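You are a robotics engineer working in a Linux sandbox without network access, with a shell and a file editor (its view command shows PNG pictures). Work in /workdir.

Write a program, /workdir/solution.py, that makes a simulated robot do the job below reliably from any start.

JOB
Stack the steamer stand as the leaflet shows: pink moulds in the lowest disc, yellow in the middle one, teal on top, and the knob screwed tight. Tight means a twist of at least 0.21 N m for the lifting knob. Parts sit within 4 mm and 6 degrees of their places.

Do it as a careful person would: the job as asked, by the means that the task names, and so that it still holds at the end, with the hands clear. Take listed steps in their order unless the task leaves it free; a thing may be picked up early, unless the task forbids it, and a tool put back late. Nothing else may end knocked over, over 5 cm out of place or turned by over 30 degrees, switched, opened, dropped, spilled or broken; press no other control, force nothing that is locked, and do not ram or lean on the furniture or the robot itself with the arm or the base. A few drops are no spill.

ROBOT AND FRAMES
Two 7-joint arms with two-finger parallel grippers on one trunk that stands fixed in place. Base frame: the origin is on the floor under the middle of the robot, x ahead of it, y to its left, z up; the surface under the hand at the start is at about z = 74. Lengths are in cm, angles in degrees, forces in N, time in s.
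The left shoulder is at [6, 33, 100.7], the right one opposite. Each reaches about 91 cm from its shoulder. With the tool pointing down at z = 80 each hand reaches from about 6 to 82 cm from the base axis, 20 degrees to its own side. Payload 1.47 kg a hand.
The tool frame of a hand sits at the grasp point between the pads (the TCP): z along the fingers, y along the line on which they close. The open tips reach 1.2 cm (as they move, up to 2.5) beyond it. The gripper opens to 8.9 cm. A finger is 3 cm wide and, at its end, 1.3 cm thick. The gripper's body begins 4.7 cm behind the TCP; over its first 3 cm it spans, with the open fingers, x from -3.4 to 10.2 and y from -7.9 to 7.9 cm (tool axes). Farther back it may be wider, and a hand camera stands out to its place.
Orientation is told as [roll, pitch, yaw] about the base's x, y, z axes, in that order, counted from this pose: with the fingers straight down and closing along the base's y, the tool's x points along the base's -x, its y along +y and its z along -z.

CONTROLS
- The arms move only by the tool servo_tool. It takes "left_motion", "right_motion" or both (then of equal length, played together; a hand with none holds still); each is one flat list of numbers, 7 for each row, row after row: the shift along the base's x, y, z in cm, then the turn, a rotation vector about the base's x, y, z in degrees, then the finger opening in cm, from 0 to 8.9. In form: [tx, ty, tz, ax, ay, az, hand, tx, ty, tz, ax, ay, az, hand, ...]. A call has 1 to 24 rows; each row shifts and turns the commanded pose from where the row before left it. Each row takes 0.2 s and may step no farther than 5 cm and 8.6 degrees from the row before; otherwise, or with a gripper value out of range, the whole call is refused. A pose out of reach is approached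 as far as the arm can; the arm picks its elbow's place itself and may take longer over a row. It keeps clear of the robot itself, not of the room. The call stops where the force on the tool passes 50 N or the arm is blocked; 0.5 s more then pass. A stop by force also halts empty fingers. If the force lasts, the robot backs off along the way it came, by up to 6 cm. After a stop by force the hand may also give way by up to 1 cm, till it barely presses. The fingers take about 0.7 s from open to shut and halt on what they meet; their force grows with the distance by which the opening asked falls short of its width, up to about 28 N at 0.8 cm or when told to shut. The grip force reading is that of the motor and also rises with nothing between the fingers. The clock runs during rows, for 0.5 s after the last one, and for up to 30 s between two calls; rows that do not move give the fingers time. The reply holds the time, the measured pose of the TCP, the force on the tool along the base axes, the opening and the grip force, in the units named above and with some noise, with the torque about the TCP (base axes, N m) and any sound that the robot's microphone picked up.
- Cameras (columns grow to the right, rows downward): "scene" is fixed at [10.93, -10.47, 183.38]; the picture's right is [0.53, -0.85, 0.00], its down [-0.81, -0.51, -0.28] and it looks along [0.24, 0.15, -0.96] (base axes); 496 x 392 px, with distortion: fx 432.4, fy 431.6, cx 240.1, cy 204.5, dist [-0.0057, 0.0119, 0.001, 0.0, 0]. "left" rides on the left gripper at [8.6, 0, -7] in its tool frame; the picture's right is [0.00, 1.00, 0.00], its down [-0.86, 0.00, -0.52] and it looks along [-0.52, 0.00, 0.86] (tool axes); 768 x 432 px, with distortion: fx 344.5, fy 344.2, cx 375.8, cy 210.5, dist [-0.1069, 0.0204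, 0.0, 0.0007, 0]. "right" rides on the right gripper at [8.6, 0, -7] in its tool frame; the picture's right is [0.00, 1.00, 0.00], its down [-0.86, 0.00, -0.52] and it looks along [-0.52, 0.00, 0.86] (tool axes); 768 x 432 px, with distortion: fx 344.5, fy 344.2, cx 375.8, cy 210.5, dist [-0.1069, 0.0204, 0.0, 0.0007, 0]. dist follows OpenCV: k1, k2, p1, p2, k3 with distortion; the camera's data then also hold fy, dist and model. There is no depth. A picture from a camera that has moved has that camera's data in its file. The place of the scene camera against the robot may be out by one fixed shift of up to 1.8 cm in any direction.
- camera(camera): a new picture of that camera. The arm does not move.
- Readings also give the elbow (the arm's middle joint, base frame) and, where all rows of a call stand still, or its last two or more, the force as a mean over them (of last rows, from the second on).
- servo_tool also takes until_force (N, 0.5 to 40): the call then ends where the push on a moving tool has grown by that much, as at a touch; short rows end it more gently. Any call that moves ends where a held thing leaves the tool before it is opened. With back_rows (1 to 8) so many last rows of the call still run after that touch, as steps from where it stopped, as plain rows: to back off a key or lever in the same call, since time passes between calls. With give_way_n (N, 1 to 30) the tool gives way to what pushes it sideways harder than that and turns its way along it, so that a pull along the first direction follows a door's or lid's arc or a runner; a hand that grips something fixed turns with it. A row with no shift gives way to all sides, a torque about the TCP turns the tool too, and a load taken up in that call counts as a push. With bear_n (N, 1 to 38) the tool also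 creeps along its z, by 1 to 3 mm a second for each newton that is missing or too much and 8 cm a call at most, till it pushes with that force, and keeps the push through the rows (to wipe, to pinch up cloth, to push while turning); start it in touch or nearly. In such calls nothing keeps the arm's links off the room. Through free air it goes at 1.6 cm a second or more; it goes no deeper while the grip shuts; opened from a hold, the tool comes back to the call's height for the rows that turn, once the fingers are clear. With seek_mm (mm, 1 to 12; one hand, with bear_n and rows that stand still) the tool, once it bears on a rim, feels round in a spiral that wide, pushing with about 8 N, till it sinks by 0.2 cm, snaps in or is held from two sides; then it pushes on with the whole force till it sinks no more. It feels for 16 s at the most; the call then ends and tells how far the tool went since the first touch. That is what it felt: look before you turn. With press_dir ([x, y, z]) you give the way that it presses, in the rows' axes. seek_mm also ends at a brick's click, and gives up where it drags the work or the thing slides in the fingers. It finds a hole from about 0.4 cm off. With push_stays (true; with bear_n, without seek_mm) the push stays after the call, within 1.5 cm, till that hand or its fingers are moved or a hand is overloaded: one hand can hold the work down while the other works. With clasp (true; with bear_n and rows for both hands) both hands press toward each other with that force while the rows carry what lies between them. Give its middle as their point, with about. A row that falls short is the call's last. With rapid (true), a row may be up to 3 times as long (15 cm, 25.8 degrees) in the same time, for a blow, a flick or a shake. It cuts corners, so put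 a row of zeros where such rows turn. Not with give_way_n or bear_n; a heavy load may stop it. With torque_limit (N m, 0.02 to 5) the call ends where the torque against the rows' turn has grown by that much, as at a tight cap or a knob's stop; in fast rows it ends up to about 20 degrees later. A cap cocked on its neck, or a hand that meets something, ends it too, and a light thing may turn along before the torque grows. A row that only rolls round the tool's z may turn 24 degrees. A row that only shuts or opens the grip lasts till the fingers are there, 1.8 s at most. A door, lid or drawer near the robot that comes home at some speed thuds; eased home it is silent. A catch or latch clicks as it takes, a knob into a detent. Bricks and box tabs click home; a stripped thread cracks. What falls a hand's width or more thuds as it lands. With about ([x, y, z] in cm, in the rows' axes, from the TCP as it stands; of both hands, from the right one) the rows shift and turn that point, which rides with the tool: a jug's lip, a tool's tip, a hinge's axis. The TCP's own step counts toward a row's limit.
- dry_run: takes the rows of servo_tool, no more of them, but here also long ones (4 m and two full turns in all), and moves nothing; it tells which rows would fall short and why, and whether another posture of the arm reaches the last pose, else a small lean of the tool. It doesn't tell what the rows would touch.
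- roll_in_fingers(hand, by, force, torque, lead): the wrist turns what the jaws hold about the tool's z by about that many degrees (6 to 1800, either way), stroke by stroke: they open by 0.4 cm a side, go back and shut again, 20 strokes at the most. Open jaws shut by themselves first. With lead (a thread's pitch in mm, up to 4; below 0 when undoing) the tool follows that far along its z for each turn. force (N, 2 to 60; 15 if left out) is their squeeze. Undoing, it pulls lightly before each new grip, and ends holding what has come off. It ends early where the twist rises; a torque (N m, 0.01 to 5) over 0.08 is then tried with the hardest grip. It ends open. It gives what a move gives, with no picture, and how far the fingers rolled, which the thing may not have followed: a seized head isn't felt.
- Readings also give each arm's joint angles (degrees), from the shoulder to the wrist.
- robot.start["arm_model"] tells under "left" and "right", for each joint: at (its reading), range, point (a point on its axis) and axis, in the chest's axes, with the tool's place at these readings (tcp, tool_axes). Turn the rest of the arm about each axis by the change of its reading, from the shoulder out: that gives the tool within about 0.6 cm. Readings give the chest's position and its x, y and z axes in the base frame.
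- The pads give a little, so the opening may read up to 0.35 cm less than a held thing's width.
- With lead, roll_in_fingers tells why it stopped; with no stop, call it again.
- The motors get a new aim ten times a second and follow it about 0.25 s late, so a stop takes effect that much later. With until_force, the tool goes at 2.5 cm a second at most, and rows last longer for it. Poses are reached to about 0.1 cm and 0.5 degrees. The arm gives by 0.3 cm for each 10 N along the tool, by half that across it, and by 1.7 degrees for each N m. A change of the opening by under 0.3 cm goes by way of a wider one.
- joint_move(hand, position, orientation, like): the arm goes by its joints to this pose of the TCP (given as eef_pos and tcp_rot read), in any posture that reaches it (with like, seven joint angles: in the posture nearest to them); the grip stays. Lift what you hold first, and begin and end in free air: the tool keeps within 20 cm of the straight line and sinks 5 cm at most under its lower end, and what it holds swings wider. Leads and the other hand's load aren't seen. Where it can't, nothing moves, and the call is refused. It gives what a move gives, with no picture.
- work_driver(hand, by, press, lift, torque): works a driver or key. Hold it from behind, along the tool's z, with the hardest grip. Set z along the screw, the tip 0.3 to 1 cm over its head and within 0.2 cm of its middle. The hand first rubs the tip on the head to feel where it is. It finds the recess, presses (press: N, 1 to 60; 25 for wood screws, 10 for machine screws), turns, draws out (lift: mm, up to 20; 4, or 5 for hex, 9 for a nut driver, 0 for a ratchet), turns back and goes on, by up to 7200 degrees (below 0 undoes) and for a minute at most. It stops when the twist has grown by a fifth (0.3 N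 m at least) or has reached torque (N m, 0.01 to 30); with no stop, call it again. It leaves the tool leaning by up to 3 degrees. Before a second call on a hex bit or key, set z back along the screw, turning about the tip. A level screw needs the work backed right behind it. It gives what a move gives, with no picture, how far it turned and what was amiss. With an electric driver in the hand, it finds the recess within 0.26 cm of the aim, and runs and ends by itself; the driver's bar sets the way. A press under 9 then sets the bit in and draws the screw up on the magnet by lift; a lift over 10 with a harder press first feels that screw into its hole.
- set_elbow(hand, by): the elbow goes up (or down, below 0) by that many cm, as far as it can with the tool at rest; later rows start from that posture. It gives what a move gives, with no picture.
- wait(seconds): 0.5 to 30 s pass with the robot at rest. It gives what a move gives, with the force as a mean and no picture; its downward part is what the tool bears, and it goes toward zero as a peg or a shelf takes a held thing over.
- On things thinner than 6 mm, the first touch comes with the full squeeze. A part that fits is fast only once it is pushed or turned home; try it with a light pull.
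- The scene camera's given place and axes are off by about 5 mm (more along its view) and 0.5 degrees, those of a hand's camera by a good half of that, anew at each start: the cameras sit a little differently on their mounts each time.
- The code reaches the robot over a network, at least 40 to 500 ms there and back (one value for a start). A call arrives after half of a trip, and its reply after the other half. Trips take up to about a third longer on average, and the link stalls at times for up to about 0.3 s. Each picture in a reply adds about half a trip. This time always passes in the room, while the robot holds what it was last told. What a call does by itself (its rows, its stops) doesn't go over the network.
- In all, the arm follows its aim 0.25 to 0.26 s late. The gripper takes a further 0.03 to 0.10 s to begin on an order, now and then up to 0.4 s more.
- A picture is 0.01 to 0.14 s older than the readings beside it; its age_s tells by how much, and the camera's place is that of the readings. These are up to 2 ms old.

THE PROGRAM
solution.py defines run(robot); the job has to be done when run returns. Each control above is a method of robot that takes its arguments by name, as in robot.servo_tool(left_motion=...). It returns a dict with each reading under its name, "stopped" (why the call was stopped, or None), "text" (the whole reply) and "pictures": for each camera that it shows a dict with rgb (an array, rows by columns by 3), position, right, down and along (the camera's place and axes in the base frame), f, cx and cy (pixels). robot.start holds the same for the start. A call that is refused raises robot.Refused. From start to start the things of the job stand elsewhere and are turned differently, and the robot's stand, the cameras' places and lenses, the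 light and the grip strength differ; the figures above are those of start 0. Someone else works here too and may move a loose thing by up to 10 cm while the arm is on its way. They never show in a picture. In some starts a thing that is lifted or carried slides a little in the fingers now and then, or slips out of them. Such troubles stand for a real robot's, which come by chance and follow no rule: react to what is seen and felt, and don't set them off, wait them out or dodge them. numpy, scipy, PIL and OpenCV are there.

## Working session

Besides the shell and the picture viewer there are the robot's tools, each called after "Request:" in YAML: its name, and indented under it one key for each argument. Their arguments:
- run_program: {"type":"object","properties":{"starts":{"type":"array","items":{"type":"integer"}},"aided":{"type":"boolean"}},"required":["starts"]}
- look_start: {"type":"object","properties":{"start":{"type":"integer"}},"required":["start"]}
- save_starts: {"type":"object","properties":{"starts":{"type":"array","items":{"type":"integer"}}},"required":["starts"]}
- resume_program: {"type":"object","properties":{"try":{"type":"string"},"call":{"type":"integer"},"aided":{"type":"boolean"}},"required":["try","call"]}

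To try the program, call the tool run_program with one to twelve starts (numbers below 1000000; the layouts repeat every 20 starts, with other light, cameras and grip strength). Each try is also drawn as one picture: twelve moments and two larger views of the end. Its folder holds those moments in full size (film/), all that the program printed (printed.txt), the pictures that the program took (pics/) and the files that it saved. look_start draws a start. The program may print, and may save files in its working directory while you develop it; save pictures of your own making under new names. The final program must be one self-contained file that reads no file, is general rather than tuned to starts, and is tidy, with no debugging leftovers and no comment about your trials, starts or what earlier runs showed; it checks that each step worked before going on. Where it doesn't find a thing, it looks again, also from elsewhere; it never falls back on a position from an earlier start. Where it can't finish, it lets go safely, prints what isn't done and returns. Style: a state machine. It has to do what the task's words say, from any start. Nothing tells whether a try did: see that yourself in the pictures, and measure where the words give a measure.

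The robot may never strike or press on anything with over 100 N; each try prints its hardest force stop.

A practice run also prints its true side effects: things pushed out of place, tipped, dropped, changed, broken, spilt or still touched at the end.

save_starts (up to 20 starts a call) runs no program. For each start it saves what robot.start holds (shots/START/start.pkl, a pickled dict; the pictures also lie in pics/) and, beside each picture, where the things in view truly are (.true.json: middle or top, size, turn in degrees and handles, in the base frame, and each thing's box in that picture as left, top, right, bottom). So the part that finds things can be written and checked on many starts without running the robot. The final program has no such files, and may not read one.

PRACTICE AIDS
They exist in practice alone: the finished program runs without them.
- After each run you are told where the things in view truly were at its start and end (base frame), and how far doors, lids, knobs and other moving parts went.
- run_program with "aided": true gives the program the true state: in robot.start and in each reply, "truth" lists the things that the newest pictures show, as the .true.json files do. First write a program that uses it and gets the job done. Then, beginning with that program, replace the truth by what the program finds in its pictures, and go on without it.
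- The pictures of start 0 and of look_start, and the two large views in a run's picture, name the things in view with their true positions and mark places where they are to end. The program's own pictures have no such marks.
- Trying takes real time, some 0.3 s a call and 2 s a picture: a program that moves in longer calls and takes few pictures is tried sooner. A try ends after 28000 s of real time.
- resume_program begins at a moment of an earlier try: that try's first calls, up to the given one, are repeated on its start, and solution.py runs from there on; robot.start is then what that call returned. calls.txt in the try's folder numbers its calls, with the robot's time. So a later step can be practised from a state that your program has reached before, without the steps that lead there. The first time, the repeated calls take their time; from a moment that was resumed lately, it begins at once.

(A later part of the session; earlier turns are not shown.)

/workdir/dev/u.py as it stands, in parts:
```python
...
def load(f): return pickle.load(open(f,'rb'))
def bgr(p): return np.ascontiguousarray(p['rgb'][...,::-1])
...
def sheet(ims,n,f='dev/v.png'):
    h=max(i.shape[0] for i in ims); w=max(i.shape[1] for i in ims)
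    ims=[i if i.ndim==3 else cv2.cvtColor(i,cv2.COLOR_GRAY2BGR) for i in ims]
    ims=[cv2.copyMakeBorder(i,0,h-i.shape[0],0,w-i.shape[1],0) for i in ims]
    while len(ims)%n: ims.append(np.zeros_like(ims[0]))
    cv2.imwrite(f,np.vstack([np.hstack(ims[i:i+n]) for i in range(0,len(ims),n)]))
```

View /workdir/dev/v.png

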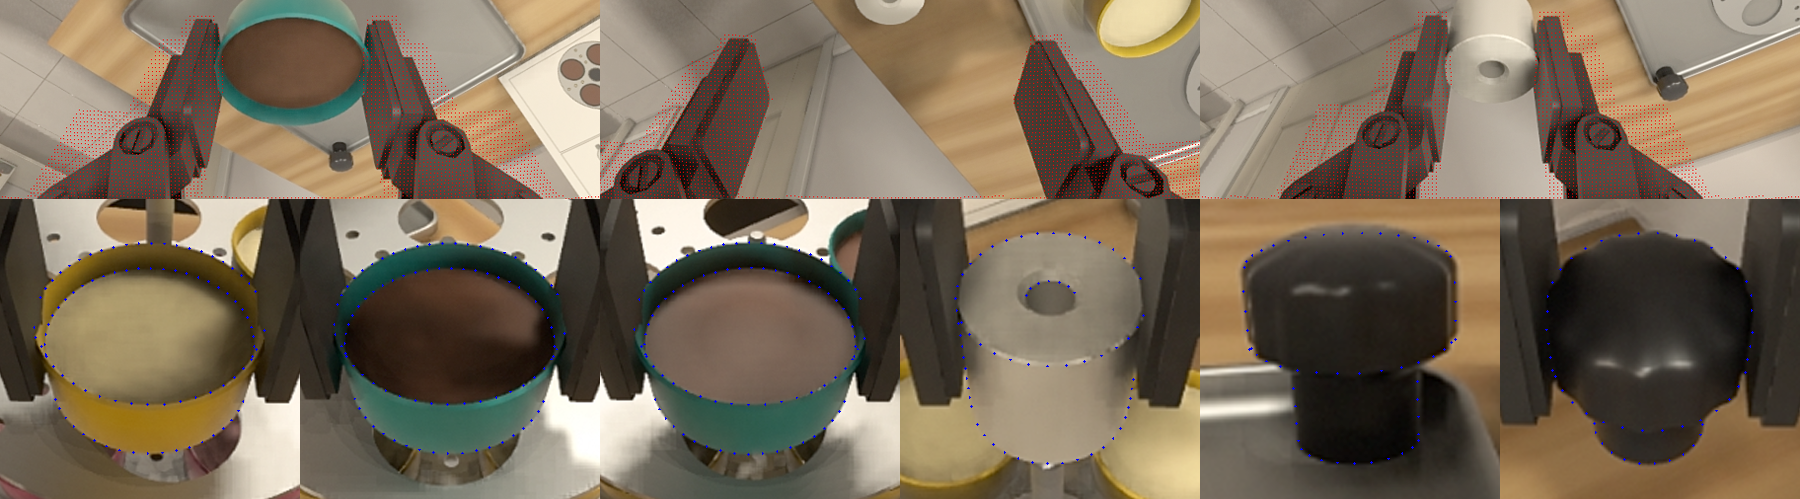

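```bash
cd /workdir && ls dev runs && cat dev/head.py dev/geom.py dev/vision.py
```

```text
dev:
a.py
b.py
b2.py
c.py
d.py
env.py
geom.py
head.py
lib0.py
m0.pkl
m0.png
m1.png
m2.png
m3.png
u.py
v.png
v2.png
vis0.py
vision.py
x0.pkl

runs:
002_start0
003_start0
004_start0
005_start21
005_start22
005_start26
005_start30
006_start20
006_start23
006_start25
006_start27
006_start28
006_start29
006_start31
006_start32
006_start34
006_start35
006_start36
006_start39
007_start39
"""Stack the steamer stand: moulds, sleeves and discs tier by tier, then screw on the knob.

Lengths are in cm, angles in degrees, forces in N. A pose is a 4 x 4 matrix; a part's frame has
its origin in the middle of its foot and its z along its axis.
"""
import math
from collections import namedtuple
from dataclasses import dataclass

import cv2
import numpy as np
from scipy.optimize import least_squares
from scipy.spatial.transform import Rotation

# ---------------------------------------------------------------- poses

UP = np.array([0.0, 0.0, 1.0])


def turn(vector):
    return Rotation.from_rotvec(vector, degrees=True).as_matrix()


def pose_at(position, rotation=np.eye(3)):
    pose = np.eye(4)
    pose[:3, :3], pose[:3, 3] = rotation, position
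    return pose


def carry(pose, points):
    return np.asarray(points, float) @ pose[:3, :3].T + pose[:3, 3]


def nudged(pose, step):
    """The pose shifted by step[:3] and turned about its own origin by step[3:]."""
    return pose_at(pose[:3, 3] + step[:3], turn(step[3:]) @ pose[:3, :3])


def heading(angle):
    return np.array([math.cos(math.radians(angle)), math.sin(math.radians(angle)), 0.0])


def bearing(vector):
    return math.degrees(math.atan2(vector[1], vector[0]))


def wrap(angle, period=360.0):
    return (angle + period / 2) % period - period / 2


def tilt_of(pose):
    return math.degrees(math.acos(np.clip(pose[2, 2], -1, 1)))


def apart(a, b):
    """Distance on the table between two points."""
    return math.hypot(a[0] - b[0], a[1] - b[1])


# ---------------------------------------------------------------- the parts and the gripper

TABLE_Z = 74.0
TRAY_FLOOR = 0.4
PLATE_R, PLATE_H = 8.25, 0.3
HOLE_RING, HOLE_R = 5.1, 2.13
HUB_R, HUB_H = 1.65, 1.6
SLEEVE_H = 3.0
MOULD_R, MOULD_H, MOULD_FOOT = 2.65, 3.2, 1.2
KNOB_R, KNOB_H = 1.55, 3.15
LEG_H = 2.0
TIER_H = HUB_H + SLEEVE_H
ROD_R, ROD_H = 0.36, 11.9

FAR, NEAR, ROUND = -1, 1, 0
Arc = namedtuple("Arc", "r z side x y", defaults=(0.0, 0.0))
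Drum = namedtuple("Drum", "r z0 z1")
Shape = namedtuple("Shape", "arcs walls solids radius height")


def plate_shape(solids):
    arcs = [Arc(PLATE_R, PLATE_H, FAR), Arc(PLATE_R, 0.0, NEAR),
            Arc(HUB_R, HUB_H, ROUND), Arc(HUB_R, PLATE_H, NEAR), Arc(0.43, HUB_H, ROUND)]
    for quarter in range(4):
        arcs.append(Arc(HOLE_R, PLATE_H, ROUND, *(HOLE_RING * heading(90 * quarter))[:2]))
        arcs += [Arc(0.25, PLATE_H, ROUND, *(r * heading(90 * quarter + 45))[:2]) for r in (3.6, 5.4, 7.2)]
    return Shape(arcs, [], [Drum(PLATE_R, 0.0, PLATE_H), Drum(HUB_R, PLATE_H, HUB_H)] + solids, PLATE_R, HUB_H)


MOULD = Shape([Arc(2.63, 3.18, FAR), Arc(2.43, 2.55, FAR), Arc(2.5, 3.2, NEAR), Arc(2.55, 1.3, NEAR)],
              [], [Drum(2.6, 1.3, 2.5), Drum(1.9, 0.0, 1.3)], MOULD_R, MOULD_H)
SLEEVE = Shape([Arc(1.63, 3.0, ROUND), Arc(1.63, 0.0, NEAR), Arc(0.43, 2.85, FAR)],
               [Drum(1.65, 0.2, 2.8)], [Drum(1.65, 0.0, 2.8)], HUB_R, SLEEVE_H)
KNOB = Shape([Arc(1.52, 2.75, FAR), Arc(1.5, 1.6, NEAR), Arc(0.92, 0.0, NEAR)],
             [Drum(1.55, 1.7, 2.7), Drum(0.95, 0.1, 1.5)], [Drum(1.52, 1.6, 2.75)], KNOB_R, KNOB_H)
DISC = plate_shape([])
STAND = plate_shape([Drum(ROD_R + 0.15, HUB_H - 0.2, ROD_H), Drum(0.6, HUB_H - 0.1, HUB_H + 0.1)])
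COLOURS = ("pink", "yellow", "teal")
SHAPES = {"pink": MOULD, "yellow": MOULD, "teal": MOULD, "sleeve": SLEEVE, "knob": KNOB,
          "disc": DISC, "stand": STAND}

WIDE_OPEN = 8.9


def tip_reach(opening):
    """How far the finger tips stand out beyond the TCP."""
    return float(np.interp(opening, [0.0, 3.3, 5.3, 6.5, 8.9], [2.45, 2.46, 2.21, 2.0, 1.21]))


def finger_boxes(opening):
    """The fingers and their knuckles as (low corner, high corner) in the tool frame."""
    tip, y = tip_reach(opening), opening / 2
    one = [((-1.55, y, tip - 6.0), (1.55, y + 1.0, tip)),
           ((-1.3, y, tip - 6.0), (1.3, y + 1.7, tip - 1.0)),
           ((-1.75, y + 0.3, tip - 9.0), (1.75, y + 2.7, tip - 4.1))]
    other = [((lo[0], -hi[1], lo[2]), (hi[0], -lo[1], hi[2])) for lo, hi in one]
    return [(np.array(lo), np.array(hi)) for lo, hi in one + other]


# ---------------------------------------------------------------- pictures

def sample(image, pixels, mode=cv2.INTER_LINEAR):
    pixels = np.asarray(pixels, np.float32)
    flat = pixels.reshape(1, -1, 2) if pixels.ndim < 3 else pixels
    found = cv2.remap(image, flat[..., 0], flat[..., 1], mode, borderMode=cv2.BORDER_REPLICATE)
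    return found.reshape(pixels.shape[:-1] + image.shape[2:])


def edge_tensor(rgb, blur):
    """Per pixel: squared colour gradient, and the two parts of its doubled-angle direction."""
    smooth = cv2.GaussianBlur(np.sqrt(rgb.astype(np.float32) + 6), (0, 0), blur)
    gx, gy = cv2.Scharr(smooth, -1, 1, 0) / 32, cv2.Scharr(smooth, -1, 0, 1) / 32
    xx, yy, xy = (gx * gx).sum(-1), (gy * gy).sum(-1), (gx * gy).sum(-1)
    return np.dstack([xx + yy, xx - yy, 2 * xy])


def across(tensor, normals):
    """The share of sampled edge tensors that runs across the given normals."""
    nx, ny = normals[..., 0], normals[..., 1]
    return tensor[..., 1] * (nx * nx - ny * ny) + tensor[..., 2] * 2 * nx * ny


def behind_drum(eye, points, drum):
    """Which of the points a drum hides from the eye; all are given in the drum's frame."""
    rays = eye - points
    rise = np.where(np.abs(rays[:, 2]) < 1e-9, 1e-9, rays[:, 2])
    t0, t1 = (drum.z0 + 0.03 - points[:, 2]) / rise, (drum.z1 - 0.03 - points[:, 2]) / rise
    low, high = np.maximum(np.minimum(t0, t1), 0), np.minimum(np.maximum(t0, t1), 1)
    nearest = -(points[:, :2] * rays[:, :2]).sum(1) / ((rays[:, :2] ** 2).sum(1) + 1e-9)
    t = np.clip(nearest, low, np.maximum(high, low))
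    return (high > low) & (np.linalg.norm(points[:, :2] + t[:, None] * rays[:, :2], axis=1) < drum.r - 0.08)


class View:
    """A hand camera's picture, with the place of the camera and of the fingers."""

    def __init__(self, picture, tool, opening, mount):
        self.rgb = np.asarray(picture["rgb"])
        self.tool, self.opening = tool, opening
        u, _, v = np.linalg.svd(np.array([picture[k] for k in ("right", "down", "along")], float))
        self.told = pose_at(picture["position"], (u @ v).T)
        self.focal = np.array([picture["f"], picture.get("fy", picture["f"])])
        self.middle = np.array([picture["cx"], picture["cy"]])
        self.dist = np.array(picture.get("dist", np.zeros(5)), float)
        self.tensor = edge_tensor(self.rgb, 0.7)
        self.faint = 5 * float(np.median(self.tensor[..., 0])) + 4e-4
        self.remount(mount)

    def remount(self, mount):
        """Correct the told camera pose by a shift and a turn in its own frame."""
        self.camera = self.told @ nudged(np.eye(4), mount)
        self.eye = self.camera[:3, 3]

    def local(self, points):
        return (np.asarray(points, float) - self.eye) @ self.camera[:3, :3]

    def project(self, points):
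        q = self.local(points)
        depth = np.maximum(q[..., 2], 0.1)
        x, y = np.clip(q[..., 0] / depth, -4, 4), np.clip(q[..., 1] / depth, -4, 4)
        k1, k2, p1, p2, k3 = self.dist
        r = x * x + y * y
        gain = 1 + r * (k1 + r * (k2 + r * k3))
        bent = [x * gain + 2 * p1 * x * y + p2 * (r + 2 * x * x), y * gain + p1 * (r + 2 * y * y) + 2 * p2 * x * y]
        return np.stack(bent, -1) * self.focal + self.middle

    def sees(self, points, blockers=()):
        """Which points lie in the picture and are hidden neither by a finger nor by a (pose, drums) blocker."""
        pixels = self.project(points)
        seen = (self.local(points)[:, 2] > 1) & (pixels > 3).all(1) & (pixels < np.array(self.rgb.shape[1::-1]) - 4).all(1)
        to_tool = np.linalg.inv(self.tool)
        eye = carry(to_tool, self.eye)
        step = 1 / (carry(to_tool, points) - eye + 1e-9)
        for low, high in finger_boxes(self.opening):
            t0, t1 = (low - eye) * step, (high - eye) * step
            enter, leave = np.minimum(t0, t1).max(1), np.maximum(t0, t1).min(1)
            seen &= ~((enter < leave) & (enter > 0) & (enter < 0.98))
        for pose, drums in blockers:
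            back = np.linalg.inv(pose)
            for drum in drums:
                seen &= ~behind_drum(carry(back, self.eye), carry(back, points), drum)
        return seen

    def colours(self, points, blockers=()):
        """The colours at those of the points that are in sight."""
        points = points[self.sees(points, blockers)]
        return sample(self.rgb, self.project(points)).astype(float) if len(points) else np.zeros((0, 3))


def ring(r, z, count=24):
    angles = np.linspace(0, 2 * np.pi, count, endpoint=False)
    return np.c_[r * np.cos(angles), r * np.sin(angles), np.full(count, z)]


# ---------------------------------------------------------------- fitting a shape to a picture

Outline = namedtuple("Outline", "points pixels normals share")
Fit = namedtuple("Fit", "pose quality share")
FLAT = np.array([3.0, 3.0, 0.3, 0.01, 0.01, 10.0])
LOOSE = np.array([3.0, 3.0, 3.0, 10.0, 10.0, 10.0])


def outline(view, shape, pose, blockers=()):
    """The shape's visible edge points (in its frame), their pixels and normals, and the share in sight."""
    eye = carry(np.linalg.inv(pose), view.eye)
    points, tangents = [], []
    for arc in shape.arcs:
        spokes = ring(1.0, 0.0, int(8 + 16 * arc.r))
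        rim = spokes * arc.r + (arc.x, arc.y, arc.z)
        facing = ((eye - rim) * spokes).sum(1) / np.linalg.norm(eye - rim, axis=1)
        keep = facing * arc.side >= 0.05 * (arc.side == NEAR)
        points.append(rim[keep])
        tangents.append(np.cross(UP, spokes[keep]))
    for wall in shape.walls:
        if math.hypot(*eye[:2]) > 1.5 * wall.r:
            spread = math.degrees(math.acos(wall.r / math.hypot(*eye[:2])))
            heights = np.arange(wall.z0, wall.z1, 0.3)[:, None]
            for side in (-1, 1):
                points.append(wall.r * heading(bearing(eye) + side * spread) + heights * UP)
                tangents.append(np.ones_like(heights) * UP)
    points, tangents = np.vstack(points), np.vstack(tangents)
    free = np.ones(len(points), bool)
    for drum in shape.solids:
        free &= ~behind_drum(eye, points, drum)
    keep = free & view.sees(carry(pose, points), blockers)
    pixels = view.project(carry(pose, points[keep]))
    along = view.project(carry(pose, points[keep] + 0.01 * tangents[keep])) - pixels
    normals = along[:, ::-1] * (1, -1) / (np.linalg.norm(along, axis=1, keepdims=True) + 1e-9)
    return Outline(points[keep], pixels, normals, keep.sum() / max(free.sum(), 1))


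def nearest_edges(view, line, reach):
    """For each outline point: the offset of the best edge along its normal, and that edge's weight."""
    offsets = np.arange(-2 * reach - 1, 2 * reach + 1.01, 0.5)
    probes = line.pixels[:, None] + offsets[None, :, None] * line.normals[:, None]
    power = np.maximum(across(sample(view.tensor, probes, cv2.INTER_CUBIC), line.normals[:, None]), 0)
    slope = np.sqrt(power)
    before, here, after = slope[:, :-2], slope[:, 1:-1], slope[:, 2:]
    peaks = (here >= before) & (here > after)
    strength = here / (here + 2 * math.sqrt(view.faint))
    best = (peaks * strength * np.exp(-0.5 * (offsets[1:-1] / reach) ** 2)).argmax(1)
    pick = np.arange(len(best)), best
    fraction = 0.25 * (before - after)[pick] / np.minimum((before - 2 * here + after)[pick], -1e-9)
    return offsets[1:-1][best] + np.clip(fraction, -0.25, 0.25), (peaks * strength)[pick]


def refine(view, shape, pose, spread=FLAT, blockers=(), reaches=(3.0, 2.0, 1.5, 1.0, 1.0)):
    """Pull the shape onto the picture's edges; spread tells how far each part of the pose may be out."""
    total = np.zeros(6)
    for reach in reaches:
        line = outline(view, shape, pose, blockers)
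        if len(line.points) < 20:
            return Fit(pose, 0.0, line.share)
        offsets, weights = nearest_edges(view, line, reach)
        slopes = np.stack([((view.project(carry(nudged(pose, 0.01 * unit), line.points)) - line.pixels)
                            * line.normals).sum(1) / 0.01 for unit in np.eye(6)], 1)
        step, trust = np.zeros(6), np.diag(2.0 / spread ** 2)
        for _ in range(6):
            firm = weights / (1 + ((offsets - slopes @ step) / (0.5 * reach)) ** 2)
            step = np.linalg.solve(slopes.T @ (slopes * firm[:, None]) + trust, slopes.T @ (firm * offsets) - trust @ total)
        pose, total = nudged(pose, step), total + step
    agree = np.exp(-0.5 * ((offsets - slopes @ step) / 0.8) ** 2)
    return Fit(pose, float(np.mean(agree * np.minimum(weights / 0.5, 1))), line.share)


def best_poses(view, shape, poses, count=1, blockers=(), blur=1.5):
    """The few poses, out of many that lie close together, whose outlines match the picture best."""
    line = outline(view, shape, poses[len(poses) // 2], blockers)
    if len(line.points) < 20:
        return []
    field = cv2.GaussianBlur(view.tensor / (view.tensor[..., :1] + 2 * view.faint), (0, 0), blur)
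    poses = np.array(poses)
    points = np.einsum("pij,nj->pni", poses[:, :3, :3], line.points) + poses[:, None, :3, 3]
    scores = across(sample(field, view.project(points)), line.normals).mean(1)
    chosen = []
    for index in np.argsort(-scores):
        if all(np.linalg.norm(points[index] - points[other], axis=1).mean() > 0.25 for other in chosen):
            chosen.append(index)
            if len(chosen) == count:
                break
    return list(poses[chosen])
```

```bash
cd /workdir && cat dev/u.py dev/env.py dev/lib0.py
```

```text
import cv2,numpy as np,pickle,glob,json
def load(f): return pickle.load(open(f,'rb'))
def bgr(p): return np.ascontiguousarray(p['rgb'][...,::-1])
def zoom(im,k): return cv2.resize(im,None,fx=k,fy=k,interpolation=cv2.INTER_CUBIC)
def sheet(ims,n,f='dev/v.png'):
    h=max(i.shape[0] for i in ims); w=max(i.shape[1] for i in ims)
    ims=[i if i.ndim==3 else cv2.cvtColor(i,cv2.COLOR_GRAY2BGR) for i in ims]
    ims=[cv2.copyMakeBorder(i,0,h-i.shape[0],0,w-i.shape[1],0) for i in ims]
    while len(ims)%n: ims.append(np.zeros_like(ims[0]))
    cv2.imwrite(f,np.vstack([np.hstack(ims[i:i+n]) for i in range(0,len(ims),n)]))
import os,sys
from u import *
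for f in ['head','geom','vision','find','motion','task']:
    if os.path.exists(f'/workdir/dev/{f}.py'): exec(compile(open(f'/workdir/dev/{f}.py').read(),f+'.py','exec'))
np.set_printoptions(precision=2,suppress=True,linewidth=170)
_C=pose_at([8.6,0,-7],np.array([[0,1,0],[-0.8564,0,-0.5162],[-0.5162,0,0.8564]]).T)
def mk(p,opening=8.9,mount=np.zeros(6)):
    if isinstance(p,str): p=load(p)
    cam=pose_at(p['position'],np.array([p['right'],p['down'],p['along']]).T)
    return View(p,p.get('tool',cam@np.linalg.inv(_C)),p.get('opening',opening),p.get('mount',mount))
def draw(v,shape,pose,im=None,k=1,col=(0,255,0),blockers=()):
    if im is None: im=zoom(v.rgb[...,::-1].copy(),k)
    for q in outline(v,shape,pose,blockers).pixels:
        cv2.circle(im,tuple((((q+.5)*k-.5)*8).round().astype(int)),6,col,-1,shift=3)
    return im
def crop(v,shape,pose,size=300,blockers=(),gam=0.8):
    px=outline(v,shape,pose,blockers).pixels
    if len(px)<3: return np.zeros((size,size,3),np.uint8)
    c=(px.max(0)+px.min(0))/2; h=(px.max(0)-px.min(0)).max()*0.65; k=size/(2*h)
    M=np.array([[k,0,size/2-k*c[0]],[0,k,size/2-k*c[1]]])
    im=cv2.warpAffine(v.rgb[...,::-1].copy(),M,(size,size),flags=cv2.INTER_CUBIC); im=(255*(im/255.)**gam).astype(np.uint8)
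    for q in px: cv2.circle(im,tuple(((q*k+M[:,2])*8).round().astype(int)),7,(255,0,0),-1,shift=3)
    return np.ascontiguousarray(im[::-1,::-1])
import numpy as np, cv2, pickle, math, time
from scipy.spatial.transform import Rotation as Rot
R0=np.diag([-1.,1,-1])
def rpy(a): return Rot.from_euler('xyz',a,degrees=True)
class Rig:
    def __init__(s,robot):
        s.r=robot; s.last=robot.start; s.n=0
        s.open={h:min(8.9,robot.start[h+'_opening']) for h in('left','right')}
        s.p={h:s.pos(h) for h in s.open}; s.a={h:np.array(s.last[h+'_tcp_rot'],float) for h in s.open}
    def pos(s,h): return np.array(s.last[h+'_eef_pos'],float)
    def rot(s,h): return rpy(s.last[h+'_tcp_rot'])
    def call(s,name,**kw):
        s.last=getattr(s.r,name)(**kw); return s.last
    def show(s,h,tag=''):
        L=s.last
        print(tag,'t',L['time'],h,L[h+'_eef_pos'],L[h+'_tcp_rot'],'F',L[h+'_force'],'T',L[h+'_wrist_torque'],'o',L[h+'_opening'],'g',L[h+'_gripper_force'],'j',L[h+'_joint angles'],'stop',L['stopped'])
    def extra(s):
        print('   >>',' | '.join(l for l in s.last['text'].split('\n') if not l.startswith(('left_','right_','chest','time','truth'))))
    def sync(s,h):
        s.p[h]=s.pos(h); a=np.array(s.last[h+'_tcp_rot'],float); a[2]+=360*round((s.a[h][2]-a[2])/360); s.a[h]=a
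    def move(s,h,p=None,a=None,o=None,step=3.0,rest=1,**kw):
        p0=s.p[h]; a0=s.a[h]
        p=p0 if p is None else np.array(p,float); a=a0 if a is None else np.array(a,float)
        if o is not None: s.open[h]=o
        n=int(max(1,math.ceil(1.57*np.linalg.norm(p-p0)/step),math.ceil(1.57*np.linalg.norm(a-a0)/8)))
        u=(1-np.cos(np.pi*np.arange(n+1)/n))/2
        rows=[]
        for i in range(n):
            v=np.degrees((rpy(a0+(a-a0)*u[i+1])*rpy(a0+(a-a0)*u[i]).inv()).as_rotvec())
            rows.append([float(x) for x in list((p-p0)*(u[i+1]-u[i]))+list(v)+[s.open[h]]])
        rows+=[[0.]*6+[s.open[h]]]*rest
        s.p[h]=p; s.a[h]=a
        for i in range(0,len(rows),24):
            s.call('servo_tool',**{h+'_motion':sum(rows[i:i+24],[])},**kw)
            if s.last['stopped']: s.sync(h); break
        s.show(h,'move %s %s'%(np.round(p,2),np.round(a,1))); return s.last
    def wait(s,h,t=0.5):
        s.call('wait',seconds=t); s.show(h,'   wait')
    def pic(s,c,name):
        r=s.r.camera(camera=c); p=dict(r['pictures'][c]); p['reply']={k:v for k,v in r.items() if k!='pictures'}
        pickle.dump(p,open(name+'.pkl','wb')); return p
    def truth(s,name):
        return [t for t in s.r.start['truth'] if name in t['name']]
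```

```bash
cd /workdir && ls runs/006_start20 runs/005_start21 shots/0 && python3 - <<'E'
import sys; sys.path.insert(0,'dev')
from u import *
s=load('runs/006_start20/start.pkl')
print(s.keys()); print(s['pictures'].keys()); print({k:(v if k!='rgb' else v.shape) for k,v in s['pictures']['left'].items()})
for t in s['truth']: print(t)
p=load('runs/006_start20/SL1.pkl'); print(p.keys(), p['reply'].keys())
print(s['arm_model']['left'])
sheet([bgr(load(f'runs/006_start20/{n}.pkl')) for n in ['SL1','SR1','SL2','SR2','CL1','CR1']],2)
E
```

```text
runs/005_start21:
CL1.pkl
CL2.pkl
CR1.pkl
CR2.pkl
SL1.pkl
SL2.pkl
SR1.pkl
SR2.pkl
calls.txt
film
film.png
pics
printed.txt
solution.py
start.pkl

runs/006_start20:
CL1.pkl
CL2.pkl
CR1.pkl
CR2.pkl
SL1.pkl
SL2.pkl
SR1.pkl
SR2.pkl
calls.txt
film
film.png
pics
printed.txt
solution.py
start.pkl

shots/0:
pics
start.pkl
dict_keys(['stopped', 'text', 'time', 'left_eef_pos', 'left_tcp_rot', 'left_force', 'left_wrist_torque', 'left_opening', 'left_gripper_force', 'left_joint angles', 'left_elbow', 'right_eef_pos', 'right_tcp_rot', 'right_force', 'right_wrist_torque', 'right_opening', 'right_gripper_force', 'right_joint angles', 'right_elbow', 'chest position', 'chest axes', 'truth', 'pictures', 'arm_model'])
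dict_keys(['scene', 'right', 'left'])
{'position': array([ 29.84,   7.38, 115.6 ]), 'right': array([-1.6e-03,  1.0e+00,  7.0e-04]), 'down': array([0.8561, 0.001 , 0.5169]), 'along': array([ 0.5169,  0.0015, -0.8561]), 'f': 344.5, 'cx': 375.8, 'cy': 210.5, 'fy': 344.2, 'dist': array([-0.1069,  0.0204,  0.    ,  0.0007,  0.    ]), 'model': 'radial', 'age_s': 0.043, 'rgb': (432, 768, 3)}
{'name': 'steamer stand', 'centre': [41.5, 1.6, 81.0], 'size': [16.5, 16.5, 13.9], 'yaw': -172.0, 'tilt': 0, 'foot_top_z': [74.0, 87.9]}
{'name': 'pink cake mould', 'centre': [32.6, 42.6, 76.0], 'size': [5.3, 5.3, 3.2], 'yaw': -89.0, 'tilt': 0, 'foot_top_z': [74.4, 77.6]}
{'name': 'pink cake mould', 'centre': [40.9, 34.2, 76.0], 'size': [5.3, 5.3, 3.2], 'yaw': -89.0, 'tilt': 0, 'foot_top_z': [74.4, 77.6]}
{'name': 'pink cake mould', 'centre': [33.3, -38.1, 76.0], 'size': [5.3, 5.3, 3.2], 'yaw': -90.0, 'tilt': 0, 'foot_top_z': [74.4, 77.6]}
{'name': 'pink cake mould', 'centre': [41.5, -20.9, 76.0], 'size': [5.3, 5.3, 3.2], 'yaw': -90.0, 'tilt': 0, 'foot_top_z': [74.4, 77.6]}
{'name': 'spacer sleeve', 'centre': [55.7, 5.7, 75.5], 'size': [3.3, 3.3, 3.0], 'yaw': 166.0, 'tilt': 0, 'foot_top_z': [74.0, 77.0]}
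{'name': 'steamer disc', 'centre': [53.5, 31.6, 75.2], 'size': [16.5, 16.5, 1.6], 'yaw': -89.0, 'tilt': 0, 'foot_top_z': [74.4, 76.0]}
{'name': 'yellow cake mould', 'centre': [32.9, 25.4, 76.0], 'size': [5.3, 5.3, 3.2], 'yaw': -89.0, 'tilt': 0, 'foot_top_z': [74.4, 77.6]}
{'name': 'yellow cake mould', 'centre': [40.8, 42.8, 76.0], 'size': [5.3, 5.3, 3.2], 'yaw': -89.0, 'tilt': 0, 'foot_top_z': [74.4, 77.6]}
{'name': 'yellow cake mould', 'centre': [33.3, -29.5, 76.0], 'size': [5.3, 5.3, 3.2], 'yaw': -90.0, 'tilt': 0, 'foot_top_z': [74.4, 77.6]}
{'name': 'yellow cake mould', 'centre': [41.5, -38.1, 76.0], 'size': [5.3, 5.3, 3.2], 'yaw': -90.0, 'tilt': 0, 'foot_top_z': [74.4, 77.6]}
{'name': 'spacer sleeve', 'centre': [34.6, -48.8, 75.5], 'size': [3.3, 3.3, 3.0], 'yaw': -134.0, 'tilt': 0, 'foot_top_z': [74.0, 77.0]}
{'name': 'steamer disc', 'centre': [54.0, -26.7, 75.2], 'size': [16.5, 16.5, 1.6], 'yaw': -90.0, 'tilt': 0, 'foot_top_z': [74.4, 76.0]}
{'name': 'teal cake mould', 'centre': [32.2, 33.3, 76.0], 'size': [5.3, 5.3, 3.2], 'yaw': -162.0, 'tilt': 0, 'foot_top_z': [74.4, 77.6]}
{'name': 'teal cake mould', 'centre': [39.8, 22.5, 76.0], 'size': [5.3, 5.3, 3.2], 'yaw': 89.0, 'tilt': 0, 'foot_top_z': [74.4, 77.6]}
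{'name': 'teal cake mould', 'centre': [33.0, -22.3, 76.0], 'size': [5.3, 5.3, 3.2], 'yaw': -19.0, 'tilt': 0, 'foot_top_z': [74.4, 77.6]}
dict_keys(['position', 'right', 'down', 'along', 'f', 'cx', 'cy', 'fy', 'dist', 'model', 'age_s', 'rgb', 'reply']) dict_keys(['stopped', 'text', 'taken', 'truth'])
{'at': [39.87, -12.62, -1.42, 110.68, -0.31, 81.95, -141.45], 'range': [[-175.0, 175.0], [-116.0, 118.0], [-175.0, 175.0], [-3.0, 181.0], [-175.0, 175.0], [-95.0, 178.0], [-175.0, 175.0]], 'point': [[6.0, 33.0, 0.0], [6.0, 33.0, 0.0], [1.09, 37.1, 28.59], [5.1, 33.92, 29.74], [32.51, 12.15, 32.61], [32.51, 12.15, 32.61], [38.45, 7.42, 22.91]], 'axis': [[0.0, 0.0, -1.0], [0.641, 0.7675, 0.0], [0.1677, -0.1401, -0.9758], [0.6223, 0.7828, -0.0054], [-0.7746, 0.6167, 0.1401], [0.6229, 0.7823, 0.0], [0.0001, 0.0, 1.0]], 'slides': [False, False, False, False, False, False, False], 'tcp': [38.45, 7.42, 7.93], 'tool_axes': [[-1.0, -0.0004, 0.0001], [-0.0004, 1.0, 0.0], [-0.0001, 0.0, -1.0]]}
```

View /workdir/dev/v.png

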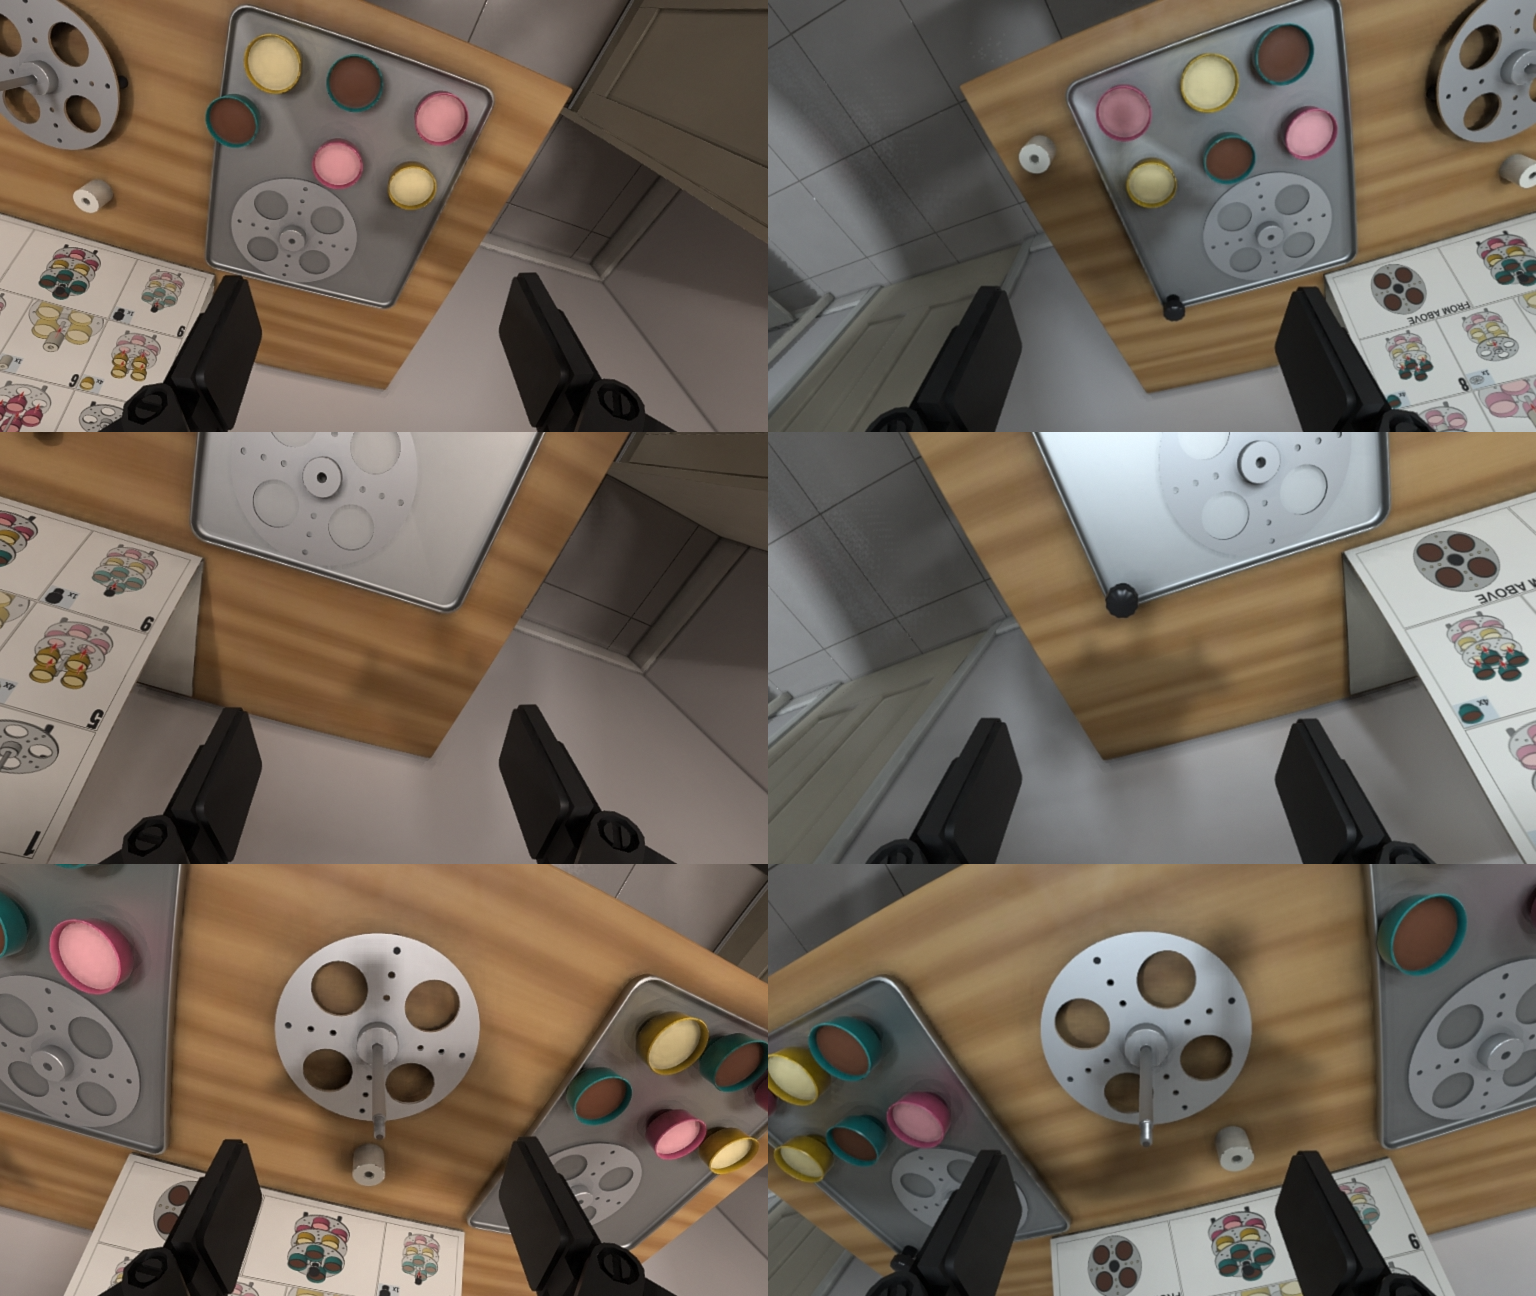

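```bash
cd /workdir && python3 - <<'E'
import sys; sys.path.insert(0,'dev')
from u import *
for i in range(20):
    s=load(f'shots/{i}/start.pkl')
    f=lambda v:' '.join('%4.0f'%x for x in v)
    print('%2d'%i,'L',f(s['left_eef_pos']),'|',f(s['left_joint angles']),'|',f(s['left_elbow']),' R',f(s['right_eef_pos']),'|',f(s['right_joint angles']),'|',f(s['right_elbow']))
print(s['arm_model']['right']['range'], s['chest position'])
ims=[bgr(load(f'shots/{i}/start.pkl')['pictures']['scene']) for i in (1,2,5,6,10,13)]
sheet(ims,3)
E
grep -h "move" runs/006_start20/printed.txt | cut -c1-260 | head -12
```

```text
 0 L   44   14  106 |   50  -11  -21  113   -4   78 -150 |    7   35  131  R   41  -21  104 |   79  -35  -47  125  -25   81 -138 |    7  -47  127
 1 L   42   20  102 |   38  -20  -16  126   -6   73 -155 |    3   37  130  R   40  -23  105 |   77  -38  -45  125  -26   84 -139 |    6  -49  126
 2 L   43   16  106 |   40  -14  -14  116   -3   78 -153 |    5   35  130  R   56  -30  102 |  112  -39  -87  100  -39   84 -149 |   18  -48  124
 3 L   56   33  101 |  107  -36  -88  102  -36   81 -154 |   16   48  125  R   38  -11  107 |   57  -19  -18  119   -6   80 -139 |    5  -38  130
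 4 L   36   16  110 |   61  -30  -23  121  -11   87 -139 |    3   43  128  R   44  -13  106 |   56  -10  -26  111   -5   78 -149 |    8  -34  130
 5 L   43   16  102 |   40  -14  -14  122   -4   71 -153 |    5   35  130  R   43  -16  105 |   85  -24  -51  118  -19   79 -139 |    9  -42  129
 6 L   44   15  100 |   40  -10  -13  122   -2   68 -152 |    7   34  130  R   38  -27  109 |   73  -45  -40  122  -27   95 -139 |    4  -51  124
 7 L   46    6  103 |   29    0    4  107    0   73 -146 |   10   30  130  R   55  -35  103 | -104  -28   86  103   28   81  156 |   14  -21  127
 8 L   44   14  103 |   40  -11  -13  118   -2   72 -152 |    7   34  130  R   40  -24  107 |   76  -39  -43  122  -26   89 -139 |    6  -49  126
 9 L   43   17  107 |   39  -15  -14  115   -4   80 -153 |    5   36  130  R   42  -19  107 |   82  -29  -47  116  -21   84 -139 |    8  -44  128
10 L   38   10  109 |   51  -17  -13  114   -4   83 -141 |    4   36  130  R   45  -29  102 |   67  -29  -50  124  -23   77 -154 |    5  -45  128
11 L   43   18  105 |   39  -17  -15  120   -4   76 -154 |    4   36  130  R   37  -14  110 |   58  -24  -20  117   -8   86 -140 |    4  -40  130
12 L   38    8  106 |   40  -13   -2  116   -0   77 -142 |    5   34  130  R   45  -30  105 |   64  -28  -47  121  -21   80 -156 |    5  -45  128
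13 L   45    9  101 |   28   -4    2  113    0   70 -149 |    9   31  130  R   58  -31  100 |  116  -44  -89   97  -44   85 -148 |   20  -48  122
14 L   37   11  108 |   61  -20  -22  117   -7   82 -138 |    5   39  130  R   43  -17  102 |   83  -24  -51  123  -19   74 -140 |    9  -42  129
15 L   46    7  103 |   28   -1    6  107    0   74 -147 |   10   30  130  R   44  -37  101 |  -57  -26   43  128   18   73  158 |    4  -23  129
16 L   42   19  108 |   38  -18  -14  116   -4   81 -155 |    4   37  130  R   43  -25  103 |   90  -45  -56  122  -36   88 -135 |   10  -52  123
17 L   46    8  100 |   27   -2    4  114    0   68 -148 |   10   30  130  R   40  -24  111 |   78  -38  -42  116  -24   93 -139 |    6  -48  126
18 L   39   25  107 |   82  -47  -45  124  -31   92 -134 |    7   52  123  R   45  -10  102 |   30   -5   -0  114    0   71 -150 |    8  -31  130
19 L   46    8  101 |   28   -1    5  111    0   70 -147 |   10   30  130  R   42  -32  106 |   60  -37  -43  123  -24   86 -155 |    2  -47  126
[[-175.0, 175.0], [-116.0, 118.0], [-175.0, 175.0], [-3.0, 181.0], [-175.0, 175.0], [-95.0, 178.0], [-175.0, 175.0]] [0.01, 0.01, 100.69]
```

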